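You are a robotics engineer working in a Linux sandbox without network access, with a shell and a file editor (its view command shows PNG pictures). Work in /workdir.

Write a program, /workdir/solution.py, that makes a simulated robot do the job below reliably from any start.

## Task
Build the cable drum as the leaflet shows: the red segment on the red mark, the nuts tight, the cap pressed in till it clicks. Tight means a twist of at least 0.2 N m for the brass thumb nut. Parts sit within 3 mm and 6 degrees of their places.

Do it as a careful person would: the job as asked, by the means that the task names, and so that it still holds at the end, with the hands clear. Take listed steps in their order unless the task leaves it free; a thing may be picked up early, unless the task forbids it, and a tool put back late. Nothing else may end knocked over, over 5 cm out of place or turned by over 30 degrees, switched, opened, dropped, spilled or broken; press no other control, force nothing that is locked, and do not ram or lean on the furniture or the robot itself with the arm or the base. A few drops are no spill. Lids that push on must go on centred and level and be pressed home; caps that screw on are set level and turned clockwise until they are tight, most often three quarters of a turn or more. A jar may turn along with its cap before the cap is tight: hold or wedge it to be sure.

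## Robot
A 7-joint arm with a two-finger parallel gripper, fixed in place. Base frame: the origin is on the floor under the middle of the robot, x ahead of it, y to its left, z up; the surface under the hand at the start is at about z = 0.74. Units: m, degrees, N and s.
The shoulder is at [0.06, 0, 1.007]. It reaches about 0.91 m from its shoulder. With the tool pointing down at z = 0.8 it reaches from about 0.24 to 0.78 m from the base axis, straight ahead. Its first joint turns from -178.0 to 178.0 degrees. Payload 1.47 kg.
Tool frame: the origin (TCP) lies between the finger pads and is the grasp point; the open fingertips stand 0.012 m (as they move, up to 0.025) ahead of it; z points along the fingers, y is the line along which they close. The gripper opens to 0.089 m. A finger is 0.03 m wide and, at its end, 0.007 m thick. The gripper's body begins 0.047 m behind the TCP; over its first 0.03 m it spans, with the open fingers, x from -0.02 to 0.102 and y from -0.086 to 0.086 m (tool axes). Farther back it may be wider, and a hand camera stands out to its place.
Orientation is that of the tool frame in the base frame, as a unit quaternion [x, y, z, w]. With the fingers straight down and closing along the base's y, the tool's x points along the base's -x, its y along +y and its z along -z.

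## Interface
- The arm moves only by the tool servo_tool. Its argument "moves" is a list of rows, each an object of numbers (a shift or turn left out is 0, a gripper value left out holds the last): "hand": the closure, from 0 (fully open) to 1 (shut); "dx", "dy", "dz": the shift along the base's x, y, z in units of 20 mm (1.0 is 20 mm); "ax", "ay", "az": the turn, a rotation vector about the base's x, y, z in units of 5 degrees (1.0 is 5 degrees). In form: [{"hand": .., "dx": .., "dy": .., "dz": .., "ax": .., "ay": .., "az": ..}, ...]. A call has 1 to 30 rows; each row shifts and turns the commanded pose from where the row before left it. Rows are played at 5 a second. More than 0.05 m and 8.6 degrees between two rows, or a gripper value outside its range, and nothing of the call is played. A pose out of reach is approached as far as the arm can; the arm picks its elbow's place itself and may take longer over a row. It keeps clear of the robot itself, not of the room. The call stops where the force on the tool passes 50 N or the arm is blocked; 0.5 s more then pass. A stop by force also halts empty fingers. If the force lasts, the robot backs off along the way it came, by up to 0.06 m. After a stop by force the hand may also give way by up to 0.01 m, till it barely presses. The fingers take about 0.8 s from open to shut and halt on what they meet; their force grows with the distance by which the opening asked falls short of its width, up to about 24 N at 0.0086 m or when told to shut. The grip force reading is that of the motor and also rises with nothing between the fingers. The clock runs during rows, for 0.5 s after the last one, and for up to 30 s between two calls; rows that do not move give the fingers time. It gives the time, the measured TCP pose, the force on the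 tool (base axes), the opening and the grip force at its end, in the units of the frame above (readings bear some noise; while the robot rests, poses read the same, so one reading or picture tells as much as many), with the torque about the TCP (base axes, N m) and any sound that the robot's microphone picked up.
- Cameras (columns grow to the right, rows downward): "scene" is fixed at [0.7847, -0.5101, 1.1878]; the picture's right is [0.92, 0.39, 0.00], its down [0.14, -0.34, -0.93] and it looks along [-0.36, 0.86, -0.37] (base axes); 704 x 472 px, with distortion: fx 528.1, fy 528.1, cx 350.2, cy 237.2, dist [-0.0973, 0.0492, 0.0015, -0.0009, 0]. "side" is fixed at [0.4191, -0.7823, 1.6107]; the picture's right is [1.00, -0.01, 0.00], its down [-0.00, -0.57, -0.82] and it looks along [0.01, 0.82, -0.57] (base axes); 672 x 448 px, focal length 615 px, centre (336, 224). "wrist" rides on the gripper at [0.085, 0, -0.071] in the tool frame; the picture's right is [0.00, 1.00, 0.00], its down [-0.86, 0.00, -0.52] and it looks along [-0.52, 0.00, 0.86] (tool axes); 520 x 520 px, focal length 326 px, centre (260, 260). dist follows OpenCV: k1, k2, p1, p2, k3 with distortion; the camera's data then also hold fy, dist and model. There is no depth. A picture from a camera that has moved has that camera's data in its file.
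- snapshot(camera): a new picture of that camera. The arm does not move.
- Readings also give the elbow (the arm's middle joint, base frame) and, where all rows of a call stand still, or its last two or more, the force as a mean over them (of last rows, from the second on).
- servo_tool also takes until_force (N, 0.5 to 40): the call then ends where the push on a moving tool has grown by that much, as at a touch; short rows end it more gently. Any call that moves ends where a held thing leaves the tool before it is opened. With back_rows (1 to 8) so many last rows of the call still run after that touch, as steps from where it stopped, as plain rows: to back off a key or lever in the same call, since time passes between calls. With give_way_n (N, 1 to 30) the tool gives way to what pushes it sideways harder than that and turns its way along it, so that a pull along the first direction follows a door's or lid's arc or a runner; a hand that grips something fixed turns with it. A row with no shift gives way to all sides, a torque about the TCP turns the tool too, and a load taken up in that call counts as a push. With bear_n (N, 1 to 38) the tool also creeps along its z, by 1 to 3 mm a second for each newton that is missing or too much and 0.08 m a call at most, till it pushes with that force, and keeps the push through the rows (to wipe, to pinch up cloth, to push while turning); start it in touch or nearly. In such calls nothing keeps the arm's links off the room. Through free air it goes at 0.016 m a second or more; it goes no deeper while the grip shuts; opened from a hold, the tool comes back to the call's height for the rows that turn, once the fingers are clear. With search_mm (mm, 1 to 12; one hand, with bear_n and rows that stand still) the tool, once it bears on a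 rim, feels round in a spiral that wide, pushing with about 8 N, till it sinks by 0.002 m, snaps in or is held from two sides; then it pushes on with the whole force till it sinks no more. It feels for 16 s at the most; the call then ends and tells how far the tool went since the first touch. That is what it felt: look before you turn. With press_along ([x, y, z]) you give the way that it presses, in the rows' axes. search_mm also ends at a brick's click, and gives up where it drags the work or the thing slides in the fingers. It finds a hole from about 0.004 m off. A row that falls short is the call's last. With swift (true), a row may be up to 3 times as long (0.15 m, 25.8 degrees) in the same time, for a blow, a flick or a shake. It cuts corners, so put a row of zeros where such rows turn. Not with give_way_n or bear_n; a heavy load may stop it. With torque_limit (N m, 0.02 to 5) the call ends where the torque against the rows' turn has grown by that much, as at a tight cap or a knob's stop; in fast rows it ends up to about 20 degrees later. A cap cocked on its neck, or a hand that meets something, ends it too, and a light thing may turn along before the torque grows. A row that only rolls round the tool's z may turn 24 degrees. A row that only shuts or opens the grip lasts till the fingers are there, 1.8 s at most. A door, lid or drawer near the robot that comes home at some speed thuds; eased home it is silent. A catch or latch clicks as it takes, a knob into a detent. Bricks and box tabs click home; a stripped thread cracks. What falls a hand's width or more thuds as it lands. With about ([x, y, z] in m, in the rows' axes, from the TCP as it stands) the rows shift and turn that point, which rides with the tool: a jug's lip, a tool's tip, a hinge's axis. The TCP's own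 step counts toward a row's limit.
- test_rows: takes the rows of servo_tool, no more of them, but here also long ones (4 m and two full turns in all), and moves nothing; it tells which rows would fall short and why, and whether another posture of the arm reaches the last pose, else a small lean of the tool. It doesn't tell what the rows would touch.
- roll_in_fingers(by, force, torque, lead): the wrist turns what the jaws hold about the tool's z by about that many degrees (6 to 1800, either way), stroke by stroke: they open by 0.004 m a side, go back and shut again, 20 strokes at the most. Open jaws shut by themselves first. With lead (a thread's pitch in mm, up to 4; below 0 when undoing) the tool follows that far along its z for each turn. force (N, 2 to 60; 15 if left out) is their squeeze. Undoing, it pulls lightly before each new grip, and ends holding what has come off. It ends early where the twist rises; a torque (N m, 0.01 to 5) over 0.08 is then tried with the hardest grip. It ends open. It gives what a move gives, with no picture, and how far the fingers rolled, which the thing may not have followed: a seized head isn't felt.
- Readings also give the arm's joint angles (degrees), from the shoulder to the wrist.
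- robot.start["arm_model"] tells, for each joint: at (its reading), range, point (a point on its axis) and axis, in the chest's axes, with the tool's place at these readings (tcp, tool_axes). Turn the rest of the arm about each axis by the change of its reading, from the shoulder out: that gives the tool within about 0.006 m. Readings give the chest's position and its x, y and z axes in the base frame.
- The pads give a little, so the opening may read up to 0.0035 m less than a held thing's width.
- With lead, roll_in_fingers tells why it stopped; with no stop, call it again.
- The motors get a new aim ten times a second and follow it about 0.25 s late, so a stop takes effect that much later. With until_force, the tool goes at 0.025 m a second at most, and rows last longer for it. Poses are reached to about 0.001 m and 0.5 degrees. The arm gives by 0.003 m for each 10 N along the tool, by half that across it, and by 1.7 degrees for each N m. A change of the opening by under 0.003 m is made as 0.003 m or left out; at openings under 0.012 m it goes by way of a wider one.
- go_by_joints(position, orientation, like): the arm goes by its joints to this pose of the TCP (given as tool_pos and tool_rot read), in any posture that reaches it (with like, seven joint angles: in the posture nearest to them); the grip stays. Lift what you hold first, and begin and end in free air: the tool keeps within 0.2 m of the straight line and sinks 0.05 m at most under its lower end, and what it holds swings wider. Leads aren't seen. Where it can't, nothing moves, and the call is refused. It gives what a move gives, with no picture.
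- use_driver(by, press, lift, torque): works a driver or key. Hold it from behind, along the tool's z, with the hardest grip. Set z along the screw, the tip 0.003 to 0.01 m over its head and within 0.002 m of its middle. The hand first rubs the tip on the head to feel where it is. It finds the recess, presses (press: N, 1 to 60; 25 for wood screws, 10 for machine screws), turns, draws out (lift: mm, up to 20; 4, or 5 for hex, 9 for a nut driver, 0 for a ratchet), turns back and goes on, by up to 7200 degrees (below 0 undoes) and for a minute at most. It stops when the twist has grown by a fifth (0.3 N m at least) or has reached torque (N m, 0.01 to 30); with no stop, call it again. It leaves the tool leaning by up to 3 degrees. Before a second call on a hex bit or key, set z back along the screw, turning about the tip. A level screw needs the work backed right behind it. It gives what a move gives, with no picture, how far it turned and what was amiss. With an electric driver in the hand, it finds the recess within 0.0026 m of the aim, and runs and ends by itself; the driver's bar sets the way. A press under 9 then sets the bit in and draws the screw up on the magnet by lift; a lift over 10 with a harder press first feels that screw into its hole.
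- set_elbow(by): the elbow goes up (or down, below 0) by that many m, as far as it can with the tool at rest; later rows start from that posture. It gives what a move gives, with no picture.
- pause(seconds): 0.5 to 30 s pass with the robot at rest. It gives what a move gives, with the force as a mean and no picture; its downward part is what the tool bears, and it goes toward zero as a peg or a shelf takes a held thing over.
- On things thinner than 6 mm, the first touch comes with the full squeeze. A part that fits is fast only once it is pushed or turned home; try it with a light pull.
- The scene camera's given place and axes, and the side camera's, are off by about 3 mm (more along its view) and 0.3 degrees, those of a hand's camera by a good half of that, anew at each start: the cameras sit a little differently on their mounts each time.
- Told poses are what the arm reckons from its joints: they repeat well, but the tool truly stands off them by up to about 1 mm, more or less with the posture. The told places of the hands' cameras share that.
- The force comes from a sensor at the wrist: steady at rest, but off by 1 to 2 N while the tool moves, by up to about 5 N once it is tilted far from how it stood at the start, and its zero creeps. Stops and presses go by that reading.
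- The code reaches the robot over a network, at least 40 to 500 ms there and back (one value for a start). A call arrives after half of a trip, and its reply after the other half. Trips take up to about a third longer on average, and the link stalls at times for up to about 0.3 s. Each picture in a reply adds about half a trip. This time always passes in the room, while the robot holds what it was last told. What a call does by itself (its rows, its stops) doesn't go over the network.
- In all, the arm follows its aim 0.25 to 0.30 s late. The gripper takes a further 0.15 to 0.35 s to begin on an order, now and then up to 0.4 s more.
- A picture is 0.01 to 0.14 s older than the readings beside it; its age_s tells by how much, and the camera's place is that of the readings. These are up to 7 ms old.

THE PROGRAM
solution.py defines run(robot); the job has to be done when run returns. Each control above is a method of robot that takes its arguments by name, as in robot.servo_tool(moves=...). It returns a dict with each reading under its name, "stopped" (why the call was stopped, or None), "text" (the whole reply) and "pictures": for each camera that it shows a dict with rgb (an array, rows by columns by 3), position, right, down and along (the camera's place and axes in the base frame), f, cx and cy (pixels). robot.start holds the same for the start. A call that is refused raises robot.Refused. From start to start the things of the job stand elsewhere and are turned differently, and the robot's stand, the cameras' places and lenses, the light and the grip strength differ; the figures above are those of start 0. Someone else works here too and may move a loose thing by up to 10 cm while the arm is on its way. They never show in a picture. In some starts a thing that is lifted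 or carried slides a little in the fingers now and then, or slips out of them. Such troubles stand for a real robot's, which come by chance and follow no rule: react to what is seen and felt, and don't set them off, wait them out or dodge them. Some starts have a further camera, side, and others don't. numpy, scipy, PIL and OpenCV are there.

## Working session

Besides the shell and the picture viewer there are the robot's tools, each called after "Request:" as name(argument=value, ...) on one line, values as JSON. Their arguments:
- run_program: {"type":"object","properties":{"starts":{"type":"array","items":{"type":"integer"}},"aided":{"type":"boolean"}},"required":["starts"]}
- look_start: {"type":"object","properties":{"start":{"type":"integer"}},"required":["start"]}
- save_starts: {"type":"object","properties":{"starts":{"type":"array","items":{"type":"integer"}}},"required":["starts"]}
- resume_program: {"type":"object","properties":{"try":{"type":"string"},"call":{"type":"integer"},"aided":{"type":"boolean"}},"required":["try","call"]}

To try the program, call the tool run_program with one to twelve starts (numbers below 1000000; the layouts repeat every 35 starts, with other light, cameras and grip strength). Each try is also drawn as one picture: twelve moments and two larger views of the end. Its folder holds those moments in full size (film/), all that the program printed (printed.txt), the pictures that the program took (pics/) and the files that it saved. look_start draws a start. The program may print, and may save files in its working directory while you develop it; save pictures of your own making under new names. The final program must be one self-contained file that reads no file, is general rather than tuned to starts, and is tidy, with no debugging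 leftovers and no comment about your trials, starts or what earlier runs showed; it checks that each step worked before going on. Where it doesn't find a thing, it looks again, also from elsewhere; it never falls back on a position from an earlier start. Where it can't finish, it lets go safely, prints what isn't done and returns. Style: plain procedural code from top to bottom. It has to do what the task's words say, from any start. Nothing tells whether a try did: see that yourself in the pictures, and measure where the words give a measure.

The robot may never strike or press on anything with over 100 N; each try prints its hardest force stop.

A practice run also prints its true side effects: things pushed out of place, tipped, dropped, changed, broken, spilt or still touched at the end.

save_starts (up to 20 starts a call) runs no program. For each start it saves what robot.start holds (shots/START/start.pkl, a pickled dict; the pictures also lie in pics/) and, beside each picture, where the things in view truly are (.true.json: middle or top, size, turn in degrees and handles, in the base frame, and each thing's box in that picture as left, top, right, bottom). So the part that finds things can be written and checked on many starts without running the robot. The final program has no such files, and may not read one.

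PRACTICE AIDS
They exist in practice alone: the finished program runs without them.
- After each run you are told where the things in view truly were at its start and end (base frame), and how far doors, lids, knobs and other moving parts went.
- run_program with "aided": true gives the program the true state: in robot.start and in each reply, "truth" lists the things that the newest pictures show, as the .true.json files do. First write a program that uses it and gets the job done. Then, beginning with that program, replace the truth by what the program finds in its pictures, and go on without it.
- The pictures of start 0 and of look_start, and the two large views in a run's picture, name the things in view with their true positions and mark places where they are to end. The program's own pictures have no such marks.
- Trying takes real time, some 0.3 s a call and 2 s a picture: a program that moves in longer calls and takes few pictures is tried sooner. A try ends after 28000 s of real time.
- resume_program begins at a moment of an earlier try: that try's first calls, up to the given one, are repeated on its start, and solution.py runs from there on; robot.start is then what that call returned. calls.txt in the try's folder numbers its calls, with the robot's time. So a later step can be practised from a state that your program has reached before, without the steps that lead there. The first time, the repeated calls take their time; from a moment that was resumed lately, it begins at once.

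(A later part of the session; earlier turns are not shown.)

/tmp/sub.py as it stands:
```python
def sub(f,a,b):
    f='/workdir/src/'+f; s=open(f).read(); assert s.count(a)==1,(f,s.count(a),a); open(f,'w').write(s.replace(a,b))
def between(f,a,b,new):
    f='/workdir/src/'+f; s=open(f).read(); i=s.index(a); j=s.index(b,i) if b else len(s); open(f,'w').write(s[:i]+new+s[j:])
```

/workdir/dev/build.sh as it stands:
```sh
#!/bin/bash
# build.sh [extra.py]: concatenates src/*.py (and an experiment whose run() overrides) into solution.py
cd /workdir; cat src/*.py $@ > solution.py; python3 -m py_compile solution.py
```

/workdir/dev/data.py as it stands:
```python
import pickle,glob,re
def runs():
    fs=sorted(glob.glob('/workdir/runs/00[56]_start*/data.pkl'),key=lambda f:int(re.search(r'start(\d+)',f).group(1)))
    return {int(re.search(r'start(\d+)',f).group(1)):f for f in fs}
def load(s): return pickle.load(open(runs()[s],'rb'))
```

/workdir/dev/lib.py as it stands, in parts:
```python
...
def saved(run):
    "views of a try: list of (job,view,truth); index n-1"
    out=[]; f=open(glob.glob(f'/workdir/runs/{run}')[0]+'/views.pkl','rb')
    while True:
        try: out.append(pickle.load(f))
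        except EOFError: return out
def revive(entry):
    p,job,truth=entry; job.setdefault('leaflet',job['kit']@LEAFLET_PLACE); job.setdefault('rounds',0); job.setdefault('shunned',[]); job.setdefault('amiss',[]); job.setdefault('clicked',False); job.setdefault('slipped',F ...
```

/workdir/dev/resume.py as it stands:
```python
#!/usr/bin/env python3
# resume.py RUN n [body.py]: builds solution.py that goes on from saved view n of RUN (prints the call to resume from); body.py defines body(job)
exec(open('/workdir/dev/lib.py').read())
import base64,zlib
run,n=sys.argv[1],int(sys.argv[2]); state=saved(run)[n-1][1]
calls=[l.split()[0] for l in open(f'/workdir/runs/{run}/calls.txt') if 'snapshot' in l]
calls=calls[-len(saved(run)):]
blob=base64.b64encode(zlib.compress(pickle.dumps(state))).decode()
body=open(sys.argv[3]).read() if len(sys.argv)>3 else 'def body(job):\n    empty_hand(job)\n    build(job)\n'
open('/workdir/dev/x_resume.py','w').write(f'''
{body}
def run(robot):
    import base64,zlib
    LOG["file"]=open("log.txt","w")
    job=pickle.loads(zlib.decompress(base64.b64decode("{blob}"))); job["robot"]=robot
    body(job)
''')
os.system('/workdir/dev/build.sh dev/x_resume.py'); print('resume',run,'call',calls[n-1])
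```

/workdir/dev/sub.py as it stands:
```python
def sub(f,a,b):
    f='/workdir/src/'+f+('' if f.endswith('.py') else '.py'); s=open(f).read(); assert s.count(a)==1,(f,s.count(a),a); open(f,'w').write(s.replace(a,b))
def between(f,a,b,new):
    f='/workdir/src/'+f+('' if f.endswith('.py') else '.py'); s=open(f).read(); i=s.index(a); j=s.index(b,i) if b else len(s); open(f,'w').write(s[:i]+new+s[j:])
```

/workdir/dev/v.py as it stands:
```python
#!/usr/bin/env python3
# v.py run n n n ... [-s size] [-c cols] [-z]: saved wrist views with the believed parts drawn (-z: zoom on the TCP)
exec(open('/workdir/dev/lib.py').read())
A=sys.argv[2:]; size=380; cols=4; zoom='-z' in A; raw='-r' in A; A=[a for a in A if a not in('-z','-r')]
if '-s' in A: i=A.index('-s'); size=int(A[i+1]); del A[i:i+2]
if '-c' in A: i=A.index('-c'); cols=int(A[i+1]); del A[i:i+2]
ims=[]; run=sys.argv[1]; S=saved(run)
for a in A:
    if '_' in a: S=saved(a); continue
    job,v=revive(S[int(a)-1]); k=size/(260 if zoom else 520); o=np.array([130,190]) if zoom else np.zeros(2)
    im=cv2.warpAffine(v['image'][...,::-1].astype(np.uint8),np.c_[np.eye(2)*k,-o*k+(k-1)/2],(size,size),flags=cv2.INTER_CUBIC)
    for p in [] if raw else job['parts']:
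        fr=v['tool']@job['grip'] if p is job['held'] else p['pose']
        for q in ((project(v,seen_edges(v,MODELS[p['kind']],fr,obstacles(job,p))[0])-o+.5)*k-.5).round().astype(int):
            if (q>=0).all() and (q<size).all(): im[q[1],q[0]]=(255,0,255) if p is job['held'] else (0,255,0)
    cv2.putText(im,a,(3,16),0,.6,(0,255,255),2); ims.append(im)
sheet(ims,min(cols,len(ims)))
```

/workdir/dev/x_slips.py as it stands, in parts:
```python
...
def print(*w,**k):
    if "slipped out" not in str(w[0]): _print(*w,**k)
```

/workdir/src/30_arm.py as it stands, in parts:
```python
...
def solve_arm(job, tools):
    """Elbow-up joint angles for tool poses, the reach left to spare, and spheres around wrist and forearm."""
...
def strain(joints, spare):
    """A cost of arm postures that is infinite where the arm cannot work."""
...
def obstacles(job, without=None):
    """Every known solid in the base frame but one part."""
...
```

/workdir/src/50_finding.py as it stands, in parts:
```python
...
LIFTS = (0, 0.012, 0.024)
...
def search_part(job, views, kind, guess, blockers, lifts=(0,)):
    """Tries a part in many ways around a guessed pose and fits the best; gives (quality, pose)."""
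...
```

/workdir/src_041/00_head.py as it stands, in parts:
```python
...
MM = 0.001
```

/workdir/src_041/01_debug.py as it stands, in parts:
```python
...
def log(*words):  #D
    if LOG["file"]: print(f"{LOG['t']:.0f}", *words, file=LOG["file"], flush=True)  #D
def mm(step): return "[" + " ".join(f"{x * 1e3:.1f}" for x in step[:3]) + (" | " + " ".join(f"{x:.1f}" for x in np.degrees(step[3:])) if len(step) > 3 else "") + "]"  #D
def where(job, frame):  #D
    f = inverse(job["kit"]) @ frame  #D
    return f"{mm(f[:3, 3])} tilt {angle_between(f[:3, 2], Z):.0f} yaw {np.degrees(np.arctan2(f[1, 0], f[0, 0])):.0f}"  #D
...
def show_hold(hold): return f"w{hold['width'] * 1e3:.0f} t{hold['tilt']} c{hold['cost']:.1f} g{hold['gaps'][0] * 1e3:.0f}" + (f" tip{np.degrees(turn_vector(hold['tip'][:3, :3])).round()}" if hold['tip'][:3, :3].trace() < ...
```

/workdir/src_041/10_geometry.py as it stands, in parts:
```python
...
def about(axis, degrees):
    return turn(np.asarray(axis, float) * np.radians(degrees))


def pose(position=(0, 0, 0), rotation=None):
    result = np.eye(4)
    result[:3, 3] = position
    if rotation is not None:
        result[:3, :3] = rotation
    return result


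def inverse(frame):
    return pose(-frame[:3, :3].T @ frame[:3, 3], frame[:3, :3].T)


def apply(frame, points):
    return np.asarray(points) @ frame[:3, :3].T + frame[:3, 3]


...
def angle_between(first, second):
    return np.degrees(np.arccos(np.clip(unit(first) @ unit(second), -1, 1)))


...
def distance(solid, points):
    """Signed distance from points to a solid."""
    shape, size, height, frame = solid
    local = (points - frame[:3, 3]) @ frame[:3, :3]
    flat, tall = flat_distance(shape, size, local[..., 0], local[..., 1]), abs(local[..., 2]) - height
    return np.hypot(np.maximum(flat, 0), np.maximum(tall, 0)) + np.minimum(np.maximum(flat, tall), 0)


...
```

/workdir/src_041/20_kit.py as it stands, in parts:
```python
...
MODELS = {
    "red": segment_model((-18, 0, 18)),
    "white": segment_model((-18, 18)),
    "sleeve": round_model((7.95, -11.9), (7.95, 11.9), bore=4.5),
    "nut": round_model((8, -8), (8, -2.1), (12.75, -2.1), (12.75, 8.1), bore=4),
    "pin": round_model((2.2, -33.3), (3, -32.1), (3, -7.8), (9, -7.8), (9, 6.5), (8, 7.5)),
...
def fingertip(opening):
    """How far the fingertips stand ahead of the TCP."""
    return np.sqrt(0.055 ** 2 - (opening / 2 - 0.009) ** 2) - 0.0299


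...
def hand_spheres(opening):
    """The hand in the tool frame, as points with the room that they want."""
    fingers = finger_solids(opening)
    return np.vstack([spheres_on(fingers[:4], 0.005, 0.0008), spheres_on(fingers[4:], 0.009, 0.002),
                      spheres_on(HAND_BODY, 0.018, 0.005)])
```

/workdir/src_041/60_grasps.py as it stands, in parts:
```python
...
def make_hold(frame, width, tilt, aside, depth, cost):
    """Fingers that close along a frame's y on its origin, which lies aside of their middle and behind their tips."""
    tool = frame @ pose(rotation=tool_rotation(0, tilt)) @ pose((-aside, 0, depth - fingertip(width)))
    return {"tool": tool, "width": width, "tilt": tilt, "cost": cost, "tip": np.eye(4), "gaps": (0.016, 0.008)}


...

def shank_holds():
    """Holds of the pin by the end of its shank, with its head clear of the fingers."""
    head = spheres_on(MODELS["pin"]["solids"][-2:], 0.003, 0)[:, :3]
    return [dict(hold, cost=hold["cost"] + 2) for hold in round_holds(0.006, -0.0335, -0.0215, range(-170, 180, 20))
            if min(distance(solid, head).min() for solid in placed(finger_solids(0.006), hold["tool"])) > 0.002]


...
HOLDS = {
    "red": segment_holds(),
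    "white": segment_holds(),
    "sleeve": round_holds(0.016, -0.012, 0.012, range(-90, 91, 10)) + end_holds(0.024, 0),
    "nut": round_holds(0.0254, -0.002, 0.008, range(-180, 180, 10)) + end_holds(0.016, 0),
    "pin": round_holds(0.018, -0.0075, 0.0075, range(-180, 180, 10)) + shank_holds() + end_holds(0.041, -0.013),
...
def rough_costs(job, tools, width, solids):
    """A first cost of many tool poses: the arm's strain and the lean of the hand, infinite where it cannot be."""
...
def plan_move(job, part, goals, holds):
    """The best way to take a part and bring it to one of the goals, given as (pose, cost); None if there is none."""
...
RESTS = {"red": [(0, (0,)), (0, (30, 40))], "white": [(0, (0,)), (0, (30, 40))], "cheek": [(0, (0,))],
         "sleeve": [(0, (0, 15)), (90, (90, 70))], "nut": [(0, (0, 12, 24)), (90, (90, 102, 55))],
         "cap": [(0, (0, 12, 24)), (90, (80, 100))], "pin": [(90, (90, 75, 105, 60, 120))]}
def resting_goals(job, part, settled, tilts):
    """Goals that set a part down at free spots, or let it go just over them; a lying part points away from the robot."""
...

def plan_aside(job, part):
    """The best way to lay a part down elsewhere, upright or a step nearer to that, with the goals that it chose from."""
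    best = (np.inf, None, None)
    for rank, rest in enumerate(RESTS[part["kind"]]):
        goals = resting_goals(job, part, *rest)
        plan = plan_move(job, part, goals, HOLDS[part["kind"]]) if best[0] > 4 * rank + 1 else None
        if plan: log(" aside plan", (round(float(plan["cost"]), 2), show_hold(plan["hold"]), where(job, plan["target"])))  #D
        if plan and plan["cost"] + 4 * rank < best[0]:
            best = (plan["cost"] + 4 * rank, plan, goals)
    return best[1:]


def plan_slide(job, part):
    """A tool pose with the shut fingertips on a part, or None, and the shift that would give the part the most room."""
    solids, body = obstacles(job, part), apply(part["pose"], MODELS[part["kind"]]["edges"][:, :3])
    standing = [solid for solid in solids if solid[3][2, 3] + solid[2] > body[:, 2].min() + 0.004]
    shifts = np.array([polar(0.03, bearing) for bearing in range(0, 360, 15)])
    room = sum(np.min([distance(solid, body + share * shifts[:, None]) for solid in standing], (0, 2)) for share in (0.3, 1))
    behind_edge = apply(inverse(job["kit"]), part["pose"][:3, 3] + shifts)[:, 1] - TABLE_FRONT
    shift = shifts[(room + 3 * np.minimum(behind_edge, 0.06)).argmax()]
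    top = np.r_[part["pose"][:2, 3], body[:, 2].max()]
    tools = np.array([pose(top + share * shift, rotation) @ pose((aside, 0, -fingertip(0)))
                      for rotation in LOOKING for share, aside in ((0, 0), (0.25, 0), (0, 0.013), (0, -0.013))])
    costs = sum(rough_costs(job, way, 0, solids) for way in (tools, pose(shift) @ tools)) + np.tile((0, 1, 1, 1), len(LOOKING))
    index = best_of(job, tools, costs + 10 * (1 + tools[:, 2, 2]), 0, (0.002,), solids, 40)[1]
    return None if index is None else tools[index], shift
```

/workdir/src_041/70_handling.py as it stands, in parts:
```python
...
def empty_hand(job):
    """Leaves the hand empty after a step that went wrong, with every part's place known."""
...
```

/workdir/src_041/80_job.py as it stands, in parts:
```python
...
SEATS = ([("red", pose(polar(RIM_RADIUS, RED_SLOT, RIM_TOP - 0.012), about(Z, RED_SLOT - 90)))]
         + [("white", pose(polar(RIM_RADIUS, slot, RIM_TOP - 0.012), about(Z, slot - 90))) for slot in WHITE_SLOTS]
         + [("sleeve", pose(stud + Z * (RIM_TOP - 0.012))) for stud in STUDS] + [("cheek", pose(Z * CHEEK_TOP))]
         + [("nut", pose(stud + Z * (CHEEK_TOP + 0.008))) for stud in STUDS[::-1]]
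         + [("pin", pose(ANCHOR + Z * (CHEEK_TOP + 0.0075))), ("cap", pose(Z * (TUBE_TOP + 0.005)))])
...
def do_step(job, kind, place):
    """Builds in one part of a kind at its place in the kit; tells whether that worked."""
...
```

```bash
cd /workdir && cat > dev/t_nooks.py <<'E'
# cases in which a slide was tried: is there a plan now?
exec(open('/workdir/dev/lib.py').read())
import re
from multiprocessing import Pool
def cases():
    out=[]
    for d in sorted(glob.glob('/workdir/runs/0[34]*')):
        if not os.path.exists(d+'/log.txt'): continue
        seen=[]
        for l in open(d+'/log.txt'):
            m=re.search(r'inspect (\w+) \[([\d, ]+)\] ([\d.]+) \[(.*?)\]',l)
            if m: last=m; wrong='TRUTH' in l
            if ' slide ' in l:
                p=np.array(last[4].split(),float)
                if float(last[3])>.45 and all(norm(p-q)>4 for q in seen): seen.append(p); out.append((os.path.basename(d),last[1],eval('['+last[2]+']'),p,wrong))
    return out
def work(c):
    run,kind,ns,p,wrong=c; S=saved(run); V=[]
    for n in ns: job,v=revive(S[n-1]); V.append(v)
    at=apply(job['kit'],p*MM); part=min([q for q in job['parts'] if q['kind']==kind],key=lambda q:norm(q['pose'][:3,3]-at))
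    s,part['pose']=search_part(job,V,kind,pose(at,part['pose'][:3,:3]),obstacles(job,part),LIFTS)
    return c,job,part
if __name__=='__main__':
    if sys.argv[1]=='make': pickle.dump(Pool(2).map(work,cases()),open('/workdir/dev/nooks.pkl','wb'))
    for c,job,part in pickle.load(open('/workdir/dev/nooks.pkl','rb')):
        t=time.time(); plan,_=plan_aside(job,part); t=time.time()-t; sl,sh=plan_slide(job,part)
        print(c[0],c[1],c[2][0],'WRONG'*c[4],where(job,part['pose']),(part['pose'][:3,2]@job['kit'][:3,:3]).round(2),'|',plan and (round(plan['cost'],1),show_hold(plan['hold']),where(job,plan['source']@plan['hold']['tool']),'to',where(job,plan['target'])),f'{t:.0f}s | slide',sl is not None and where(job,sl))
E
OMP_NUM_THREADS=1 python3 dev/t_nooks.py make; python3 dev/v.py 042_start444 92 93 94 95 042_start427 160 161 -c 3 -s 420
```

```text
034_start335 white 1  [-109.3 -39.3 12.5] tilt 0 yaw 120 [ 0. -0.  1.] | None 15s | slide [-113.4 -40.4 48.5] tilt 170 yaw -165
041_start402 nut 120  [-60.5 -88.3 8.3] tilt 180 yaw 45 [ 0. -0. -1.] | None 1s | slide [-67.0 -99.6 40.7] tilt 180 yaw 60
042_start427 cap 160  [99.2 21.3 5.2] tilt 180 yaw 45 [-0. -0. -1.] | None 1s | slide False
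042_start444 nut 92  [-47.5 112.4 9.0] tilt 39 yaw 98 [0.62 0.1  0.78] | None 1s | slide [-54.1 116.2 49.8] tilt 168 yaw 150
042_start444 nut 94 WRONG [-68.7 113.9 4.6] tilt 15 yaw 42 [ 0.22 -0.14  0.97] | None 1s | slide [-78.7 111.3 37.8] tilt 155 yaw 15
042_start444 nut 98 WRONG [-69.7 117.0 -2.4] tilt 29 yaw 46 [ 0.42 -0.23  0.88] | None 1s | slide False
042_start444 nut 208 WRONG [-66.4 117.8 7.6] tilt 60 yaw -60 [-0.78 -0.38  0.5 ] | None 1s | slide [-62.0 115.2 46.5] tilt 168 yaw 150
042_start454 sleeve 120  [-5.3 -49.4 43.0] tilt 90 yaw -8 [-0.13 -0.99  0.  ] | None 2s | slide [-5.3 -49.4 75.3] tilt 180 yaw 45
```

View /workdir/view/a.png

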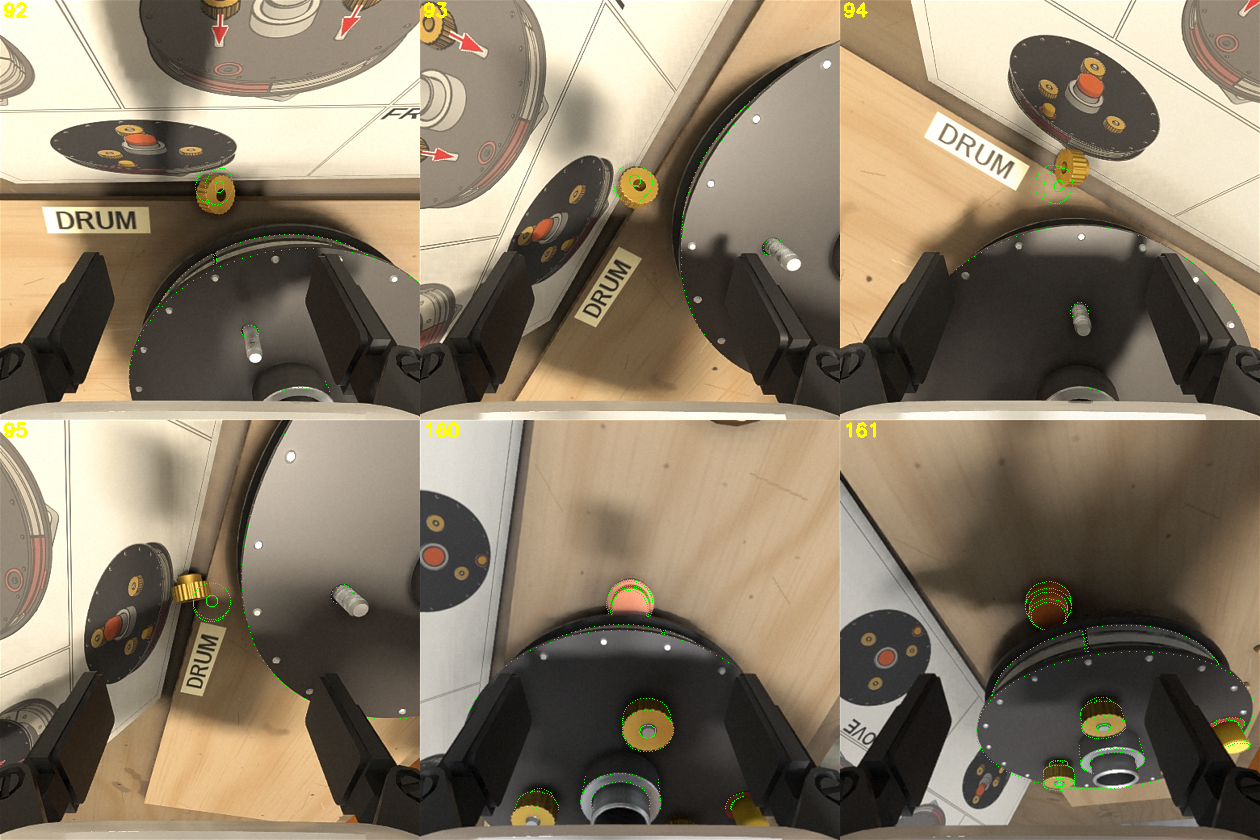

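```bash
cd /workdir && python3 - <<'E'
exec(open('/workdir/dev/sub.py').read())
sub('60_grasps','''def shank_holds():''','''def corner_holds(kind):
    """Holds of a squat part any way round its middle, for one that lies in a nook."""
    body = MODELS[kind]["edges"][:, :3]
    frames = [pose((body.min(0) + body.max(0)) / 2, about(X, slant)) for slant in range(-80, 81, 20)]
    ways = itertools.product(frames, range(0, 360, 15), (0, -0.012, 0.012), (0.005, 0.001))
    return [make_hold(frame, round(np.ptp(body @ frame[:3, 1]), 3), tilt, aside, depth, 4 + abs(aside) * 100 - depth * 300)
            for frame, tilt, aside, depth in ways if kind in ("sleeve", "nut", "cap")]


def shank_holds():''')
between('60_grasps','def plan_aside','def plan_slide','''def plan_aside(job, part):
    """The best way to lay a part down elsewhere: upright, a step nearer to that, or at least as it lies; with its goals."""
    kind, best = part["kind"], (np.inf, None, None)
    for rank, rest in enumerate(RESTS[kind]):
        goals = resting_goals(job, part, *rest)
        plan = plan_move(job, part, goals, HOLDS[kind]) if best[0] > 4 * rank + 1 else None
        if plan: log(" aside plan", (round(float(plan["cost"]), 2), show_hold(plan["hold"]), where(job, plan["target"])))  #D
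        if plan and plan["cost"] + 4 * rank < best[0]:
            best = (plan["cost"] + 4 * rank, plan, goals)
    if best[1]:
        return best[1:]
    goals = resting_goals(job, part, 0, (angle_between(part["pose"][:3, 2], Z),))
    log(" as it lies")  #D
    return plan_move(job, part, goals, HOLDS[kind] + corner_holds(kind)), goals


''')
E
OMP_NUM_THREADS=1 python3 dev/t_nooks.py test
```

```text
034_start335 white 1  [-109.3 -39.3 12.5] tilt 0 yaw 120 [ 0. -0.  1.] | None 21s | slide [-113.4 -40.4 48.5] tilt 170 yaw -165
041_start402 nut 120  [-60.5 -88.3 8.3] tilt 180 yaw 45 [ 0. -0. -1.] | (np.float64(15.7), 'w25 t180 c3.7 g16', '[-69.0 -96.8 28.3] tilt 180 yaw -135', 'to', '[-168.0 -71.0 8.1] tilt 180 yaw 5') 3s | slide [-67.0 -99.6 40.7] tilt 180 yaw 60
042_start427 cap 160  [99.2 21.3 5.2] tilt 180 yaw 45 [-0. -0. -1.] | None 3s | slide False
042_start444 nut 92  [-47.5 112.4 9.0] tilt 39 yaw 98 [0.62 0.1  0.78] | None 2s | slide [-54.1 116.2 49.8] tilt 168 yaw 150
042_start444 nut 94 WRONG [-68.7 113.9 4.6] tilt 15 yaw 42 [ 0.22 -0.14  0.97] | None 1s | slide [-78.7 111.3 37.8] tilt 155 yaw 15
042_start444 nut 98 WRONG [-69.7 117.0 -2.4] tilt 29 yaw 46 [ 0.42 -0.23  0.88] | None 2s | slide False
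042_start444 nut 208 WRONG [-66.4 117.8 7.6] tilt 60 yaw -60 [-0.78 -0.38  0.5 ] | None 2s | slide [-62.0 115.2 46.5] tilt 168 yaw 150
042_start454 sleeve 120  [-5.3 -49.4 43.0] tilt 90 yaw -8 [-0.13 -0.99  0.  ] | (np.float64(9.4), 'w23 t90 c3.7 g16', '[0.2 -38.7 63.0] tilt 180 yaw 62', 'to', '[-168.0 -59.0 7.9] tilt 90 yaw -160') 4s | slide [-5.3 -49.4 75.3] tilt 180 yaw 45
```

```bash
cd /workdir && cat > /tmp/a.py <<'E'
exec(open('/workdir/dev/lib.py').read())
N=pickle.load(open('/workdir/dev/nooks.pkl','rb'))
def why(job,part,tool,op):
    S=obstacles(job,part); j,sp,arm=solve_arm(job,[tool]); H=hand_spheres(op); out=[]
    for s in S:
        d=distance(s,apply(tool,H[:,:3]))-H[:,3]; da=distance(s,arm[0]).min()-.055
        if min(d.min(),da)<0: out.append(f"{s[0]}{np.round(s[1][0],3)}@{mm(apply(inverse(job['kit']),s[3][:3,3]))} {d.min()*1e3:.1f} at {mm(H[d.argmin(),:3])} arm {da*1e3:.0f}")
    return strain(j,sp)[0].round(1),out
for k in (2,3):
    c,job,part=N[k]; body=apply(part['pose'],MODELS[part['kind']]['edges'][:,:3]); mid=(body.min(0)+body.max(0))/2; print(where(job,job['leaflet']))
    for heading,tilt,aside,depth in ([(192,t,a,d) for t in (30,45,60) for a in (0,.012) for d in (.005,.001)] if k==2 else [(h,t,a,d) for h in (90,105,270) for t in (0,-15) for a in (0,.012,-.012) for d in (.003,)]):
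        fr=pose(mid,job['kit'][:3,:3]@about(Z,heading)); w=round(np.ptp(body@fr[:3,1]),3); tool=make_hold(fr,w,tilt,aside,depth,0)['tool']
        print(heading,tilt,aside,depth,*why(job,part,tool,w+.008))
E
python3 /tmp/a.py | cut -c1-260
```

```text
[4.4 121.3 -13.0] tilt 0 yaw -1
192 30 0 0.005 inf ['box0.38@[0.0 -30.0 -16.5] -1.9 at [-15.0 -20.0 24.0] arm 111', 'disc0.1@[0.0 0.0 32.5] -1.6 at [15.0 20.0 4.5] arm 104']
192 30 0 0.001 inf ['disc0.1@[0.0 0.0 32.5] -0.9 at [15.0 23.5 9.4] arm 108']
192 30 0.012 0.005 inf ['box0.38@[0.0 -30.0 -16.5] -7.9 at [-15.0 -20.0 24.0] arm 105']
192 30 0.012 0.001 inf ['box0.38@[0.0 -30.0 -16.5] -4.4 at [-15.0 -20.0 24.0] arm 108']
192 45 0 0.005 inf ['box0.38@[0.0 -30.0 -16.5] -4.3 at [-15.0 -27.0 24.0] arm 82']
192 45 0 0.001 inf ['box0.38@[0.0 -30.0 -16.5] -1.5 at [-15.0 -27.0 24.0] arm 85']
192 45 0.012 0.005 inf ['box0.38@[0.0 -30.0 -16.5] -12.8 at [-15.0 -23.5 24.0] arm 74']
192 45 0.012 0.001 inf ['box0.38@[0.0 -30.0 -16.5] -9.9 at [-15.0 -23.5 24.0] arm 77']
192 60 0 0.005 inf ['box0.38@[0.0 -30.0 -16.5] -5.8 at [-15.0 -20.0 24.0] arm 45', 'disc0.04@[255.0 0.0 4.0] -4.0 at [-66.0 -25.0 -92.2] arm 38']
192 60 0 0.001 inf ['box0.38@[0.0 -30.0 -16.5] -3.8 at [-15.0 -20.0 24.0] arm 47', 'disc0.04@[255.0 0.0 4.0] -6.0 at [-66.0 -25.0 -78.0] arm 40']
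192 60 0.012 0.005 inf ['box0.38@[0.0 -30.0 -16.5] -16.2 at [-15.0 -20.0 24.0] arm 35', 'box0.585@[0.0 50.0 -33.0] -3.2 at [-15.0 -20.0 24.0] arm 48', 'disc0.04@[255.0 0.0 4.0] -7.3 at [-66.0 -25.0 -106.5] arm 28']
192 60 0.012 0.001 inf ['box0.38@[0.0 -30.0 -16.5] -14.2 at [-15.0 -20.0 24.0] arm 37', 'box0.585@[0.0 50.0 -33.0] -1.2 at [-15.0 -20.0 24.0] arm 50', 'disc0.04@[255.0 0.0 4.0] -5.6 at [-53.0 -25.0 -78.0] arm 30']
[19.9 120.6 -13.0] tilt 0 yaw 1
90 0 0 0.003 0.5 ['disc0.1@[0.0 0.0 32.5] -0.7 at [-15.0 24.0 0.1] arm 104', 'box0.218@[18.7 203.2 116.1] -17.8 at [88.0 -16.0 -86.0] arm 44', 'disc0.1@[-0.0 -0.0 61.5] -2.8 at [-14.0 36.0 -29.5] arm 75']
90 0 0.012 0.003 0.0 ['disc0.1@[0.0 0.0 32.5] -3.1 at [-15.0 24.0 0.1] arm 103', 'box0.218@[18.7 203.2 116.1] -19.8 at [88.0 -16.0 -58.0] arm 55', 'disc0.1@[-0.0 -0.0 61.5] -4.1 at [-14.0 28.0 -29.5] arm 74', 'arc0.094@[-0.0 0.0 47.0] -8.7 at [-14.0 36.0 -13.5
90 0 -0.012 0.003 1.2 ['box0.218@[18.7 203.2 116.1] -18.8 at [70.0 -16.0 -72.0] arm 34']
90 -15 0 0.003 inf ['box0.218@[18.7 203.2 116.1] -8.9 at [70.0 16.0 -100.0] arm -0']
90 -15 0.012 0.003 inf ['disc0.1@[0.0 0.0 32.5] -3.1 at [-10.7 24.0 5.0] arm 109', 'box0.218@[18.7 203.2 116.1] -19.8 at [70.0 -16.0 -100.0] arm 11', 'disc0.1@[-0.0 -0.0 61.5] -2.2 at [-14.0 36.0 -21.5] arm 82', 'arc0.094@[-0.0 0.0 47.0] -0.0 at [-15.0 24.0 0.
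90 -15 -0.012 0.003 inf ['box0.218@[18.7 203.2 116.1] -18.5 at [40.0 -52.0 -80.0] arm -12']
105 0 0 0.003 0.5 ['box0.218@[18.7 203.2 116.1] -19.1 at [106.0 -16.0 -100.0] arm 44']
105 0 0.012 0.003 0.0 ['disc0.1@[0.0 0.0 32.5] -3.1 at [-15.0 17.0 0.1] arm 103', 'box0.218@[18.7 203.2 116.1] -19.6 at [106.0 0.0 -86.0] arm 55', 'disc0.1@[-0.0 -0.0 61.5] -4.1 at [-14.0 20.0 -29.5] arm 74', 'arc0.094@[-0.0 0.0 47.0] -1.2 at [-14.0 20.0 -21.5
105 0 -0.012 0.003 1.2 ['box0.218@[18.7 203.2 116.1] -19.9 at [70.0 16.0 -72.0] arm 34']
105 -15 0 0.003 inf ['box0.218@[18.7 203.2 116.1] -15.7 at [40.0 52.0 -80.0] arm 1']
105 -15 0.012 0.003 inf ['disc0.1@[0.0 0.0 32.5] -1.8 at [-15.0 17.0 5.0] arm 110', 'box0.218@[18.7 203.2 116.1] -19.8 at [70.0 0.0 -86.0] arm 12']
105 -15 -0.012 0.003 inf ['box0.218@[18.7 203.2 116.1] -19.6 at [40.0 52.0 -115.0] arm -10']
270 0 0 0.003 inf ['disc0.1@[0.0 0.0 32.5] -0.7 at [15.0 -24.0 0.1] arm 104', 'box0.218@[18.7 203.2 116.1] -1.9 at [-66.0 25.0 -78.0] arm 44', 'disc0.1@[-0.0 -0.0 61.5] -2.8 at [14.0 -36.0 -29.5] arm 75']
270 0 0.012 0.003 inf ['box0.218@[18.7 203.2 116.1] -12.6 at [-66.0 25.0 -78.0] arm 34']
270 0 -0.012 0.003 inf ['disc0.1@[0.0 0.0 32.5] -3.1 at [15.0 -24.0 0.1] arm 103', 'disc0.1@[-0.0 -0.0 61.5] -4.1 at [14.0 -20.0 -29.5] arm 74', 'arc0.094@[-0.0 0.0 47.0] -8.7 at [14.0 -36.0 -13.5] arm 79']
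270 -15 0 0.003 inf ['disc0.1@[0.0 0.0 32.5] -3.2 at [15.0 -24.0 -4.7] arm 96', 'disc0.1@[-0.0 -0.0 61.5] -6.3 at [106.0 16.0 -58.0] arm 67', 'arc0.094@[-0.0 0.0 47.0] -7.5 at [14.0 -36.0 -21.5] arm 72']
270 -15 0.012 0.003 inf ['box0.218@[18.7 203.2 116.1] -6.1 at [-15.0 24.0 24.5] arm 75', 'disc0.1@[-0.0 -0.0 61.5] -5.6 at [106.0 -16.0 -58.0] arm 70']
270 -15 -0.012 0.003 inf ['disc0.1@[0.0 0.0 32.5] -3.2 at [2.1 -17.0 -4.7] arm 93', 'disc0.003@[-25.6 78.9 42.0] -4.5 at [14.0 -20.0 -13.5] arm 82', 'disc0.004@[-27.0 46.8 58.0] -1.1 at [26.0 -17.3 -63.5] arm 48', 'disc0.1@[-0.0 -0.0 61.5] -7.1 at [88.0 -16.0 
```

```bash
cd /workdir && python3 - <<'E'
exec(open('/workdir/dev/sub.py').read())
sub('60_grasps','(0, -0.012, 0.012), (0.005, 0.001))','(0, -0.011, 0.011, -0.017, 0.017), (0.005, 0.001, -0.002))')
sub('60_grasps','4 + abs(aside) * 100 - depth * 300','4 + aside ** 2 * 1e4 - depth * 400')
sub('60_grasps','''    tools = np.array([pose(top + share * shift, rotation) @ pose((aside, 0, -fingertip(0)))
                      for rotation in LOOKING for share, aside in ((0, 0), (0.25, 0), (0, 0.013), (0, -0.013))])
    costs = sum(rough_costs(job, way, 0, solids) for way in (tools, pose(shift) @ tools)) + np.tile((0, 1, 1, 1), len(LOOKING))
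''','''    ways = list(itertools.product(LOOKING, (0, 0.2), (0, -0.013, 0.013)))
    tools = np.array([pose(top + share * shift, rotation) @ pose((aside, 0, -fingertip(0))) for rotation, share, aside in ways])
    costs = sum(rough_costs(job, ends, 0, solids) for ends in (tools, pose(shift) @ tools))
    costs += [5 * share + 80 * abs(aside) for _, share, aside in ways]
''')
E
OMP_NUM_THREADS=1 python3 dev/t_nooks.py test
```

```text
034_start335 white 1  [-109.3 -39.3 12.5] tilt 0 yaw 120 [ 0. -0.  1.] | None 20s | slide [-113.4 -40.4 48.5] tilt 170 yaw -165
041_start402 nut 120  [-60.5 -88.3 8.3] tilt 180 yaw 45 [ 0. -0. -1.] | (np.float64(14.9), 'w25 t180 c4.9 g16', '[-64.9 -104.7 28.3] tilt 180 yaw 75', 'to', '[-168.0 -71.0 8.1] tilt 180 yaw 5') 5s | slide [-67.0 -99.6 40.7] tilt 180 yaw 60
042_start427 cap 160  [99.2 21.3 5.2] tilt 180 yaw 45 [-0. -0. -1.] | (np.float64(14.3), 'w32 t180 c4.9 g16', '[115.6 25.7 29.8] tilt 180 yaw 15', 'to', '[-168.0 -71.0 5.0] tilt 180 yaw -135') 4s | slide [117.5 26.2 44.6] tilt 180 yaw 15
042_start444 nut 92  [-47.5 112.4 9.0] tilt 39 yaw 98 [0.62 0.1  0.78] | None 2s | slide [-54.1 116.2 49.8] tilt 168 yaw 150
042_start444 nut 94 WRONG [-68.7 113.9 4.6] tilt 15 yaw 42 [ 0.22 -0.14  0.97] | None 2s | slide [-78.7 111.3 37.8] tilt 155 yaw 15
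042_start444 nut 98 WRONG [-69.7 117.0 -2.4] tilt 29 yaw 46 [ 0.42 -0.23  0.88] | None 2s | slide False
042_start444 nut 208 WRONG [-66.4 117.8 7.6] tilt 60 yaw -60 [-0.78 -0.38  0.5 ] | None 2s | slide [-62.0 115.2 46.5] tilt 168 yaw 150
042_start454 sleeve 120  [-5.3 -49.4 43.0] tilt 90 yaw -8 [-0.13 -0.99  0.  ] | None 7s | slide [-5.3 -49.4 75.3] tilt 180 yaw 45
```

```bash
cd /workdir && python3 - <<'E'
exec(open('/workdir/dev/sub.py').read())
sub('60_grasps','(0, -0.011, 0.011, -0.017, 0.017), (0.005, 0.001, -0.002))','(0, -0.012, 0.012), (0.005, 0.001))')
sub('60_grasps','4 + aside ** 2 * 1e4 - depth * 400','4 + abs(aside) * 100 - depth * 300')
E
cat > dev/b_one.py <<'E'
def body(job):
    empty_hand(job)
    kind,place=SEATS[sum(p["built"] for p in job["parts"])]
    print(kind,do_step(job,kind,place))
E
python3 dev/resume.py 042_start427 160 dev/b_one.py
```

```text
resume 042_start427 call 659
```

Request:
resume_program(try="042_start427", call=659, aided=true)

```text
start 427: the program ran to its end; ended at 1602 s after 78 calls; force stops 0; side effects: none; picture: runs/043_start427/film.png
truly, at the start (base frame, m): red rim segment middle [0.39, 0.539, 0.765], turned -43.0 degrees; white rim segment middle [0.172, 0.56, 0.765], turned 149.0 degrees; white rim segment middle [0.447, 0.595, 0.765], turned -47.0 degrees; white rim segment middle [0.392, 0.726, 0.765], turned 56.0 degrees; white rim segment middle [0.334, 0.482, 0.765], turned -44.0 degrees; white rim segment middle [0.243, 0.572, 0.765], turned -46.0 degrees; top drum cheek middle [0.723, 0.242, 0.771], turned -45.0 degrees; spacer sleeve middle [0.303, 0.646, 0.766], turned -97.0 degrees; spacer sleeve middle [0.191, 0.644, 0.748], turned 45.0 degrees; spacer sleeve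 middle [0.448, 0.322, 0.766], turned -45.0 degrees; anchor pin middle [0.682, 0.088, 0.776], turned -45.0 degrees; brass thumb nut middle [0.491, 0.278, 0.761], turned -45.0 degrees; brass thumb nut middle [0.386, 0.323, 0.752], turned 134.0 degrees; brass thumb nut middle [0.562, 0.193, 0.761], turned 46.0 degrees; shaft cap middle [0.627, 0.139, 0.763], turned -45.0 degrees
truly, at the end (base frame, m): red rim segment middle [0.487, 0.367, 0.799], turned -45.0 degrees; white rim segment middle [0.523, 0.498, 0.799], turned -165.0 degrees; white rim segment middle [0.467, 0.442, 0.799], turned -105.0 degrees; white rim segment middle [0.563, 0.346, 0.799], turned -166.0 degrees; white rim segment middle [0.598, 0.477, 0.799], turned 135.0 degrees; white rim segment middle [0.618, 0.402, 0.799], turned 75.0 degrees; top drum cheek middle [0.543, 0.422, 0.822], turned -45.0 degrees; spacer sleeve middle [0.581, 0.383, 0.8], turned -157.0 degrees; spacer sleeve middle [0.49, 0.408, 0.8], turned 165.0 degrees; spacer sleeve middle [0.557, 0.474, 0.8], turned -13.0 degrees; anchor pin middle [0.485, 0.363, 0.811], turned 0.0 degrees; brass thumb nut middle [0.49, 0.408, 0.824], turned -99.0 degrees; brass thumb nut middle [0.557, 0.474, 0.824], turned 11.0 degrees; brass thumb nut middle [0.581, 0.384, 0.824], turned 37.0 degrees; shaft cap middle [0.543, 0.422, 0.844], turned -49.0 degrees; drum hub middle [0.543, 0.422, 0.798], turned -45.0 degrees
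cap True
```

```bash
cd /workdir && grep -v seed runs/043_start427/log.txt | cut -c1-150 | head -12; python3 dev/resume.py 041_start397 188 dev/b_one.py
```

```text
1442  inspect cap [1, 2, 3] 0.6 [99.1 21.5 5.4] tilt 180 yaw 45 moved [0.6 -0.7 -0.1] 
1442  plan None
1442  as it lies
1442  slide [117.5 26.4 44.8] tilt 180 yaw 15 [29.0 7.8 0.0]
1457       call 10   F [-0.1, -0.1, 0.5] {'stopped': 'row 16: touch'}
1460       call 11  {'bear_n': 6} F [-1.5, 1.2, 5.1] {}
1477  inspect cap [4, 5, 6] 0.67 [128.4 30.0 5.4] tilt 180 yaw 45 moved [0.7 0.3 0.0] 
1477  plan None
1477  aside plan (4.53, 'w32 t-130 c0.9 g16', '[-168.0 -71.0 16.4] tilt 100 yaw -15')
1489  last look 7 0.79 [-0.1 -0.1 0.5 | 0.0 0.0 -0.0] 
1495  gripped 0.0316 [-0.2 0.1 -0.5 | 0.1 -0.1 -0.0] [-0.3, 0.1, 0.0]
1497  lifted [128.3 29.9 5.9] tilt 180 yaw -30 to [128.3 29.3 40.3] tilt 180 yaw -30
resume 041_start397 call 714
```

Request:
resume_program(try="041_start397", call=714, aided=true)

```text
start 397: the program ran to its end; ended at 1746 s after 130 calls; force stops 0; side effects: none; picture: runs/044_start397/film.png
truly, at the start (base frame, m): red rim segment middle [0.319, 0.539, 0.765], turned -43.0 degrees; white rim segment middle [0.229, 0.629, 0.765], turned -48.0 degrees; white rim segment middle [0.376, 0.595, 0.765], turned -47.0 degrees; white rim segment middle [0.335, 0.718, 0.764], turned -164.0 degrees; white rim segment middle [0.263, 0.482, 0.765], turned -44.0 degrees; white rim segment middle [0.106, 0.567, 0.765], turned 85.0 degrees; top drum cheek middle [0.652, 0.242, 0.771], turned -45.0 degrees; spacer sleeve middle [0.171, 0.537, 0.766], turned 54.0 degrees; spacer sleeve middle [0.34, 0.358, 0.766], turned -45.0 degrees; spacer sleeve middle [0.302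, 0.327, 0.748], turned 135.0 degrees; anchor pin middle [0.535, 0.172, 0.774], turned 142.0 degrees; brass thumb nut middle [0.42, 0.279, 0.761], turned -45.0 degrees; brass thumb nut middle [0.361, 0.322, 0.761], turned 86.0 degrees; brass thumb nut middle [0.505, 0.194, 0.761], turned -45.0 degrees; shaft cap middle [0.557, 0.139, 0.763], turned -45.0 degrees; drum hub middle [0.472, 0.422, 0.798], turned -45.0 degrees
truly, at the end (base frame, m): red rim segment middle [0.417, 0.366, 0.799], turned -45.0 degrees; white rim segment middle [0.528, 0.477, 0.799], turned 134.0 degrees; white rim segment middle [0.396, 0.442, 0.799], turned 75.0 degrees; white rim segment middle [0.452, 0.497, 0.799], turned -165.0 degrees; white rim segment middle [0.548, 0.401, 0.799], turned 75.0 degrees; white rim segment middle [0.492, 0.346, 0.799], turned 16.0 degrees; top drum cheek middle [0.472, 0.421, 0.822], turned -45.0 degrees; spacer sleeve middle [0.51, 0.384, 0.8], turned -75.0 degrees; spacer sleeve middle [0.42, 0.407, 0.8], turned 32.0 degrees; anchor pin middle [0.413, 0.362, 0.811], turned -37.0 degrees; brass thumb nut middle [0.51, 0.383, 0.824], turned -55.0 degrees; brass thumb nut middle [0.42, 0.408, 0.824], turned 80.0 degrees; brass thumb nut middle [0.486, 0.474, 0.824], turned -53.0 degrees; shaft cap middle [0.557, 0.139, 0.763], turned -45.0 degrees; drum hub middle [0.472, 0.422, 0.798], turned -45.0 degrees; drum parts board middle [0.451, 0.401, 0.76], turned -45.0 degrees
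The anchor pin did not go in and was put down again.
pin True
```

```bash
cd /workdir && grep -v "seed\|touch" runs/044_start397/log.txt | cut -c1-170 | head -60; python3 dev/resume.py 041_start388 68 dev/b_one.py; sed -n 1,5p /dev/null; grep -n "seated \[68\]" runs/041_start388/log.txt; python3 dev/resume.py 041_start388 70 dev/b_one.py
```

```text
1514 anchor [1.9 -0.1 64.0] tilt 0 yaw -0 [1.8 -0.1 -7.5]
1525  inspect pin [3, 4] 0.54 [83.3 -65.0 7.7] tilt 180 yaw 45 moved [2.2 3.3 -6.8] 
1525  plan None
1525  aside plan (5.02, 'w18 t-160 c1.6 g16', '[-168.0 -71.0 11.0] tilt 120 yaw -15')
1542  last look 5 0.46 [0.5 -0.1 0.1 | -0.0 0.0 0.0] 
1548  gripped 0.018 [-0.3 -0.7 -0.5 | -0.3 -0.1 0.3] [0.8, -0.5, -0.4]
1550  lifted [83.7 -64.8 7.8] tilt 180 yaw -45 to [93.6 -72.1 44.6] tilt 180 yaw -45
1550    travel failed False [-189.1 213.1 -14.2 | -58.6 -15.7 27.2] [13.1, 16.6, 16.8, 126.8, 26.6, 30.0, -83.2] [ 76.  51.   0.  72. -26.  89. -36.]
1558       call 21 go_by_joints  F [-0.4, 0.1, -0.4] {}
1561   grip 6 0.49 [-0.4 0.1 -0.3 | 0.0 0.1 0.0] 
1576 anchor [1.9 0.2 63.9] tilt 0 yaw -0 [1.9 0.2 -7.6]
1585  inspect pin [9, 10] 0.48 [-173.7 -69.7 12.5] tilt 72 yaw 79 moved [-3.4 5.3 0.3] TRUTH [1.1 1.6 1.2] tilt 91 vs 72
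1585  plan (3.44, 'w18 t-50 c2.3 g16', '[-14.7 -87.1 97.1] tilt 130 yaw -165')
1602  last look 11 0.28 [0.1 -0.3 0.0 | 0.0 0.0 -0.0] TRUTH [1.1 1.6 1.2] tilt 91 vs 72
1607  gripped 0.0172 [-0.4 0.9 -0.6 | -0.1 0.0 -0.2] [0.6, -0.5, -0.1]
1609  lifted [-173.4 -69.9 12.6] tilt 72 yaw 172 to [-173.8 -69.4 47.7] tilt 72 yaw 172
1612   grip 12 0.47 [0.6 0.8 0.5 | -0.0 -0.0 0.0] TRUTH [2.1 1.3 0.4] tilt 19 vs 0
1616   lowered [0.9 0.7 12.6 | -0.3 0.3 0.0] [-0.9, 0.2, -0.5]
1617   grip 13 0.44 [0.3 -0.4 0.1 | -0.0 0.0 0.0] TRUTH [2.3 0.2 -1.1] tilt 21 vs 0
1620   lowered [0.8 0.4 12.0 | 0.4 -0.1 -0.1] [-0.7, 0.2, -0.6]
1623   lowered [0.9 -1.0 11.6 | 0.4 -0.1 -0.1] [-0.7, 0.3, -0.5]
1626   lowered [-0.5 1.4 11.1 | -0.2 0.4 0.4] [-0.7, 0.2, -0.6]
1627   grip 14 0.39 [-0.1 -0.4 -0.4 | 0.0 0.1 -0.0] TRUTH [2.7 -0.0 -2.5] tilt 26 vs 0
1630   lowered [-0.5 0.2 11.2 | -0.1 -0.1 0.1] [-0.7, 0.1, -0.3]
1633   lowered [0.8 -0.5 11.1 | -0.1 -0.1 0.1] [-0.8, 0.2, -0.5]
1636   lowered [-0.5 0.9 10.5 | -0.3 -0.2 -0.1] [-0.9, 0.2, -0.5]
1639   lowered [0.6 -2.2 9.9 | -0.3 -0.1 -0.1] [-0.7, 0.1, -0.5]
1642   lowered [-1.2 2.0 9.9 | 0.2 -0.1 -0.1] [-1.0, 0.0, -0.2]
1645   lowered [1.6 0.4 9.5 | 0.2 -0.1 -0.1] [-0.8, 0.1, -0.6]
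1648   lowered [-1.0 -0.6 9.4 | 0.2 -0.1 -0.1] [-1.2, -0.2, 0.1]
1649   grip 15 0.32 [-0.2 -0.1 -0.3 | 0.0 0.1 -0.0] TRUTH [2.4 0.6 -4.4] tilt 33 vs 0
1649   slid 15 0.36 [1.7 0.0 -3.8 | 0.0 0.2 -0.2] TRUTH [0.6 0.6 -0.6] tilt 33 vs 0
1652   lowered [-0.2 -0.3 10.3 | -0.2 0.1 -0.2] [-0.9, 0.3, -0.5]
1655   lowered [0.3 -0.2 10.1 | -0.1 -0.2 -0.2] [-0.7, 0.2, -0.4]
1658   lowered [-0.5 0.7 10.2 | -0.0 -0.3 -0.2] [-0.9, 0.0, -0.2]
1661   lowered [0.8 -2.2 10.1 | -0.2 -0.3 -0.4] [-1.1, 0.2, -0.2]
1664   lowered [-1.1 2.2 9.7 | -0.2 -0.3 0.2] [-0.9, 0.3, -0.2]
1667   lowered [1.4 0.0 9.7 | 0.3 -0.2 0.2] [-0.9, 0.2, -0.7]
1670   lowered [-0.4 -1.1 9.1 | 0.3 -0.2 -0.4] [-0.9, 0.2, -0.6]
1671   grip 16 0.28 [-0.4 0.2 -0.3 | -0.0 0.0 0.0] TRUTH [0.8 0.3 -0.6] tilt 39 vs 0
1676   grip 17 0.26 [-0.2 -0.1 -0.2 | 0.0 -0.0 -0.0] TRUTH [0.4 -0.6 -0.3] tilt 100 vs 60
1690  drum [0.1 -0.3 0.0 | -0.0 0.0 -0.1] 0.6958928886134047 0.6906829690896503
1698 anchor [1.9 -0.1 64.0] tilt 0 yaw -0 [1.8 -0.1 -7.5]
1708  inspect pin [22, 23, 24] 0.51 [-169.1 -71.2 9.1] tilt 90 yaw 17 moved [-1.2 0.0 -9.4] 
1708  plan (5.45, 'w18 t-70 c3.2 g16', '[22.6 -83.0 91.4] tilt 110 yaw 0')
1721  last look 25 0.48 [0.0 -0.1 0.2 | 0.0 -0.0 0.3] 
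1726  gripped 0.0176 [-0.3 0.3 -0.3 | -0.0 -0.1 0.4] [0.6, -0.2, -0.6]
1728  lifted [-169.0 -71.3 9.3] tilt 90 yaw -74 to [-168.8 -72.0 44.5] tilt 90 yaw 26
1735   grip 26 0.66 [0.5 0.5 0.3 | -0.0 -0.1 0.1] 
1738   lowered [-0.7 -0.1 13.0 | 0.2 0.3 0.1] [0.4, -1.0, -0.1]
1739   grip 27 0.66 [0.3 0.3 0.2 | -0.0 -0.1 0.1] 
1742   lowered [-0.4 -0.0 -1.9 | -0.2 -0.3 0.0] [0.3, -0.8, -0.8]
1746   seated [28] 0.55 [-0.0 0.2 -0.0 | -0.0 -0.0 0.0] 
resume 041_start388 call 207
120:488   seated [68] 0.79 [-0.2 0.5 -0.0 | 0.0 -0.0 0.0] 
resume 041_start388 call 212
```

Request:
resume_program(try="041_start388", call=212, aided=true)

```text
start 388: the program ran to its end; ended at 681 s after 77 calls; force stops 0; side effects: none; picture: runs/045_start388/film.png
truly, at the start (base frame, m): red rim segment middle [0.284, 0.433, 0.765], turned -43.0 degrees; white rim segment middle [0.198, 0.548, 0.765], turned 138.0 degrees; white rim segment middle [0.341, 0.489, 0.765], turned -47.0 degrees; white rim segment middle [0.234, 0.617, 0.765], turned -180.0 degrees; white rim segment middle [0.227, 0.376, 0.765], turned -44.0 degrees; white rim segment middle [0.111, 0.511, 0.765], turned 14.0 degrees; top drum cheek middle [0.617, 0.136, 0.771], turned -45.0 degrees; spacer sleeve middle [0.135, 0.346, 0.748], turned -42.0 degrees; spacer sleeve middle [0.305, 0.252, 0.766], turned -45.0 degrees; spacer sleeve middle [0.303, 0.185, 0.748], turned 133.0 degrees; anchor pin middle [0.577, -0.039, 0.775], turned -83.0 degrees; brass thumb nut middle [0.385, 0.172, 0.761], turned -45.0 degrees; brass thumb nut middle [0.446, 0.12, 0.761], turned -49.0 degrees; brass thumb nut middle [0.47, 0.088, 0.761], turned -45.0 degrees; shaft cap middle [0.538, 0.012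, 0.763], turned 161.0 degrees; drum hub middle [0.436, 0.316, 0.798], turned -45.0 degrees
truly, at the end (base frame, m): red rim segment middle [0.381, 0.26, 0.799], turned -45.0 degrees; white rim segment middle [0.456, 0.24, 0.799], turned 15.0 degrees; white rim segment middle [0.492, 0.371, 0.799], turned 135.0 degrees; white rim segment middle [0.361, 0.336, 0.799], turned -104.0 degrees; white rim segment middle [0.416, 0.392, 0.799], turned -165.0 degrees; white rim segment middle [0.512, 0.296, 0.799], turned 75.0 degrees; top drum cheek middle [0.617, 0.136, 0.771], turned -45.0 degrees; spacer sleeve middle [0.135, 0.346, 0.748], turned -42.0 degrees; spacer sleeve middle [0.305, 0.252, 0.766], turned -45.0 degrees; spacer sleeve middle [0.303, 0.185, 0.748], turned 133.0 degrees; anchor pin middle [0.578, -0.04, 0.775], turned -83.0 degrees; brass thumb nut middle [0.385, 0.172, 0.761], turned -45.0 degrees; brass thumb nut middle [0.446, 0.12, 0.761], turned -49.0 degrees; brass thumb nut middle [0.47, 0.088, 0.761], turned -45.0 degrees; shaft cap middle [0.538, 0.012, 0.763], turned 161.0 degrees; drum hub middle [0.436, 0.316, 0.798], turned -45.0 degrees
white True
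```

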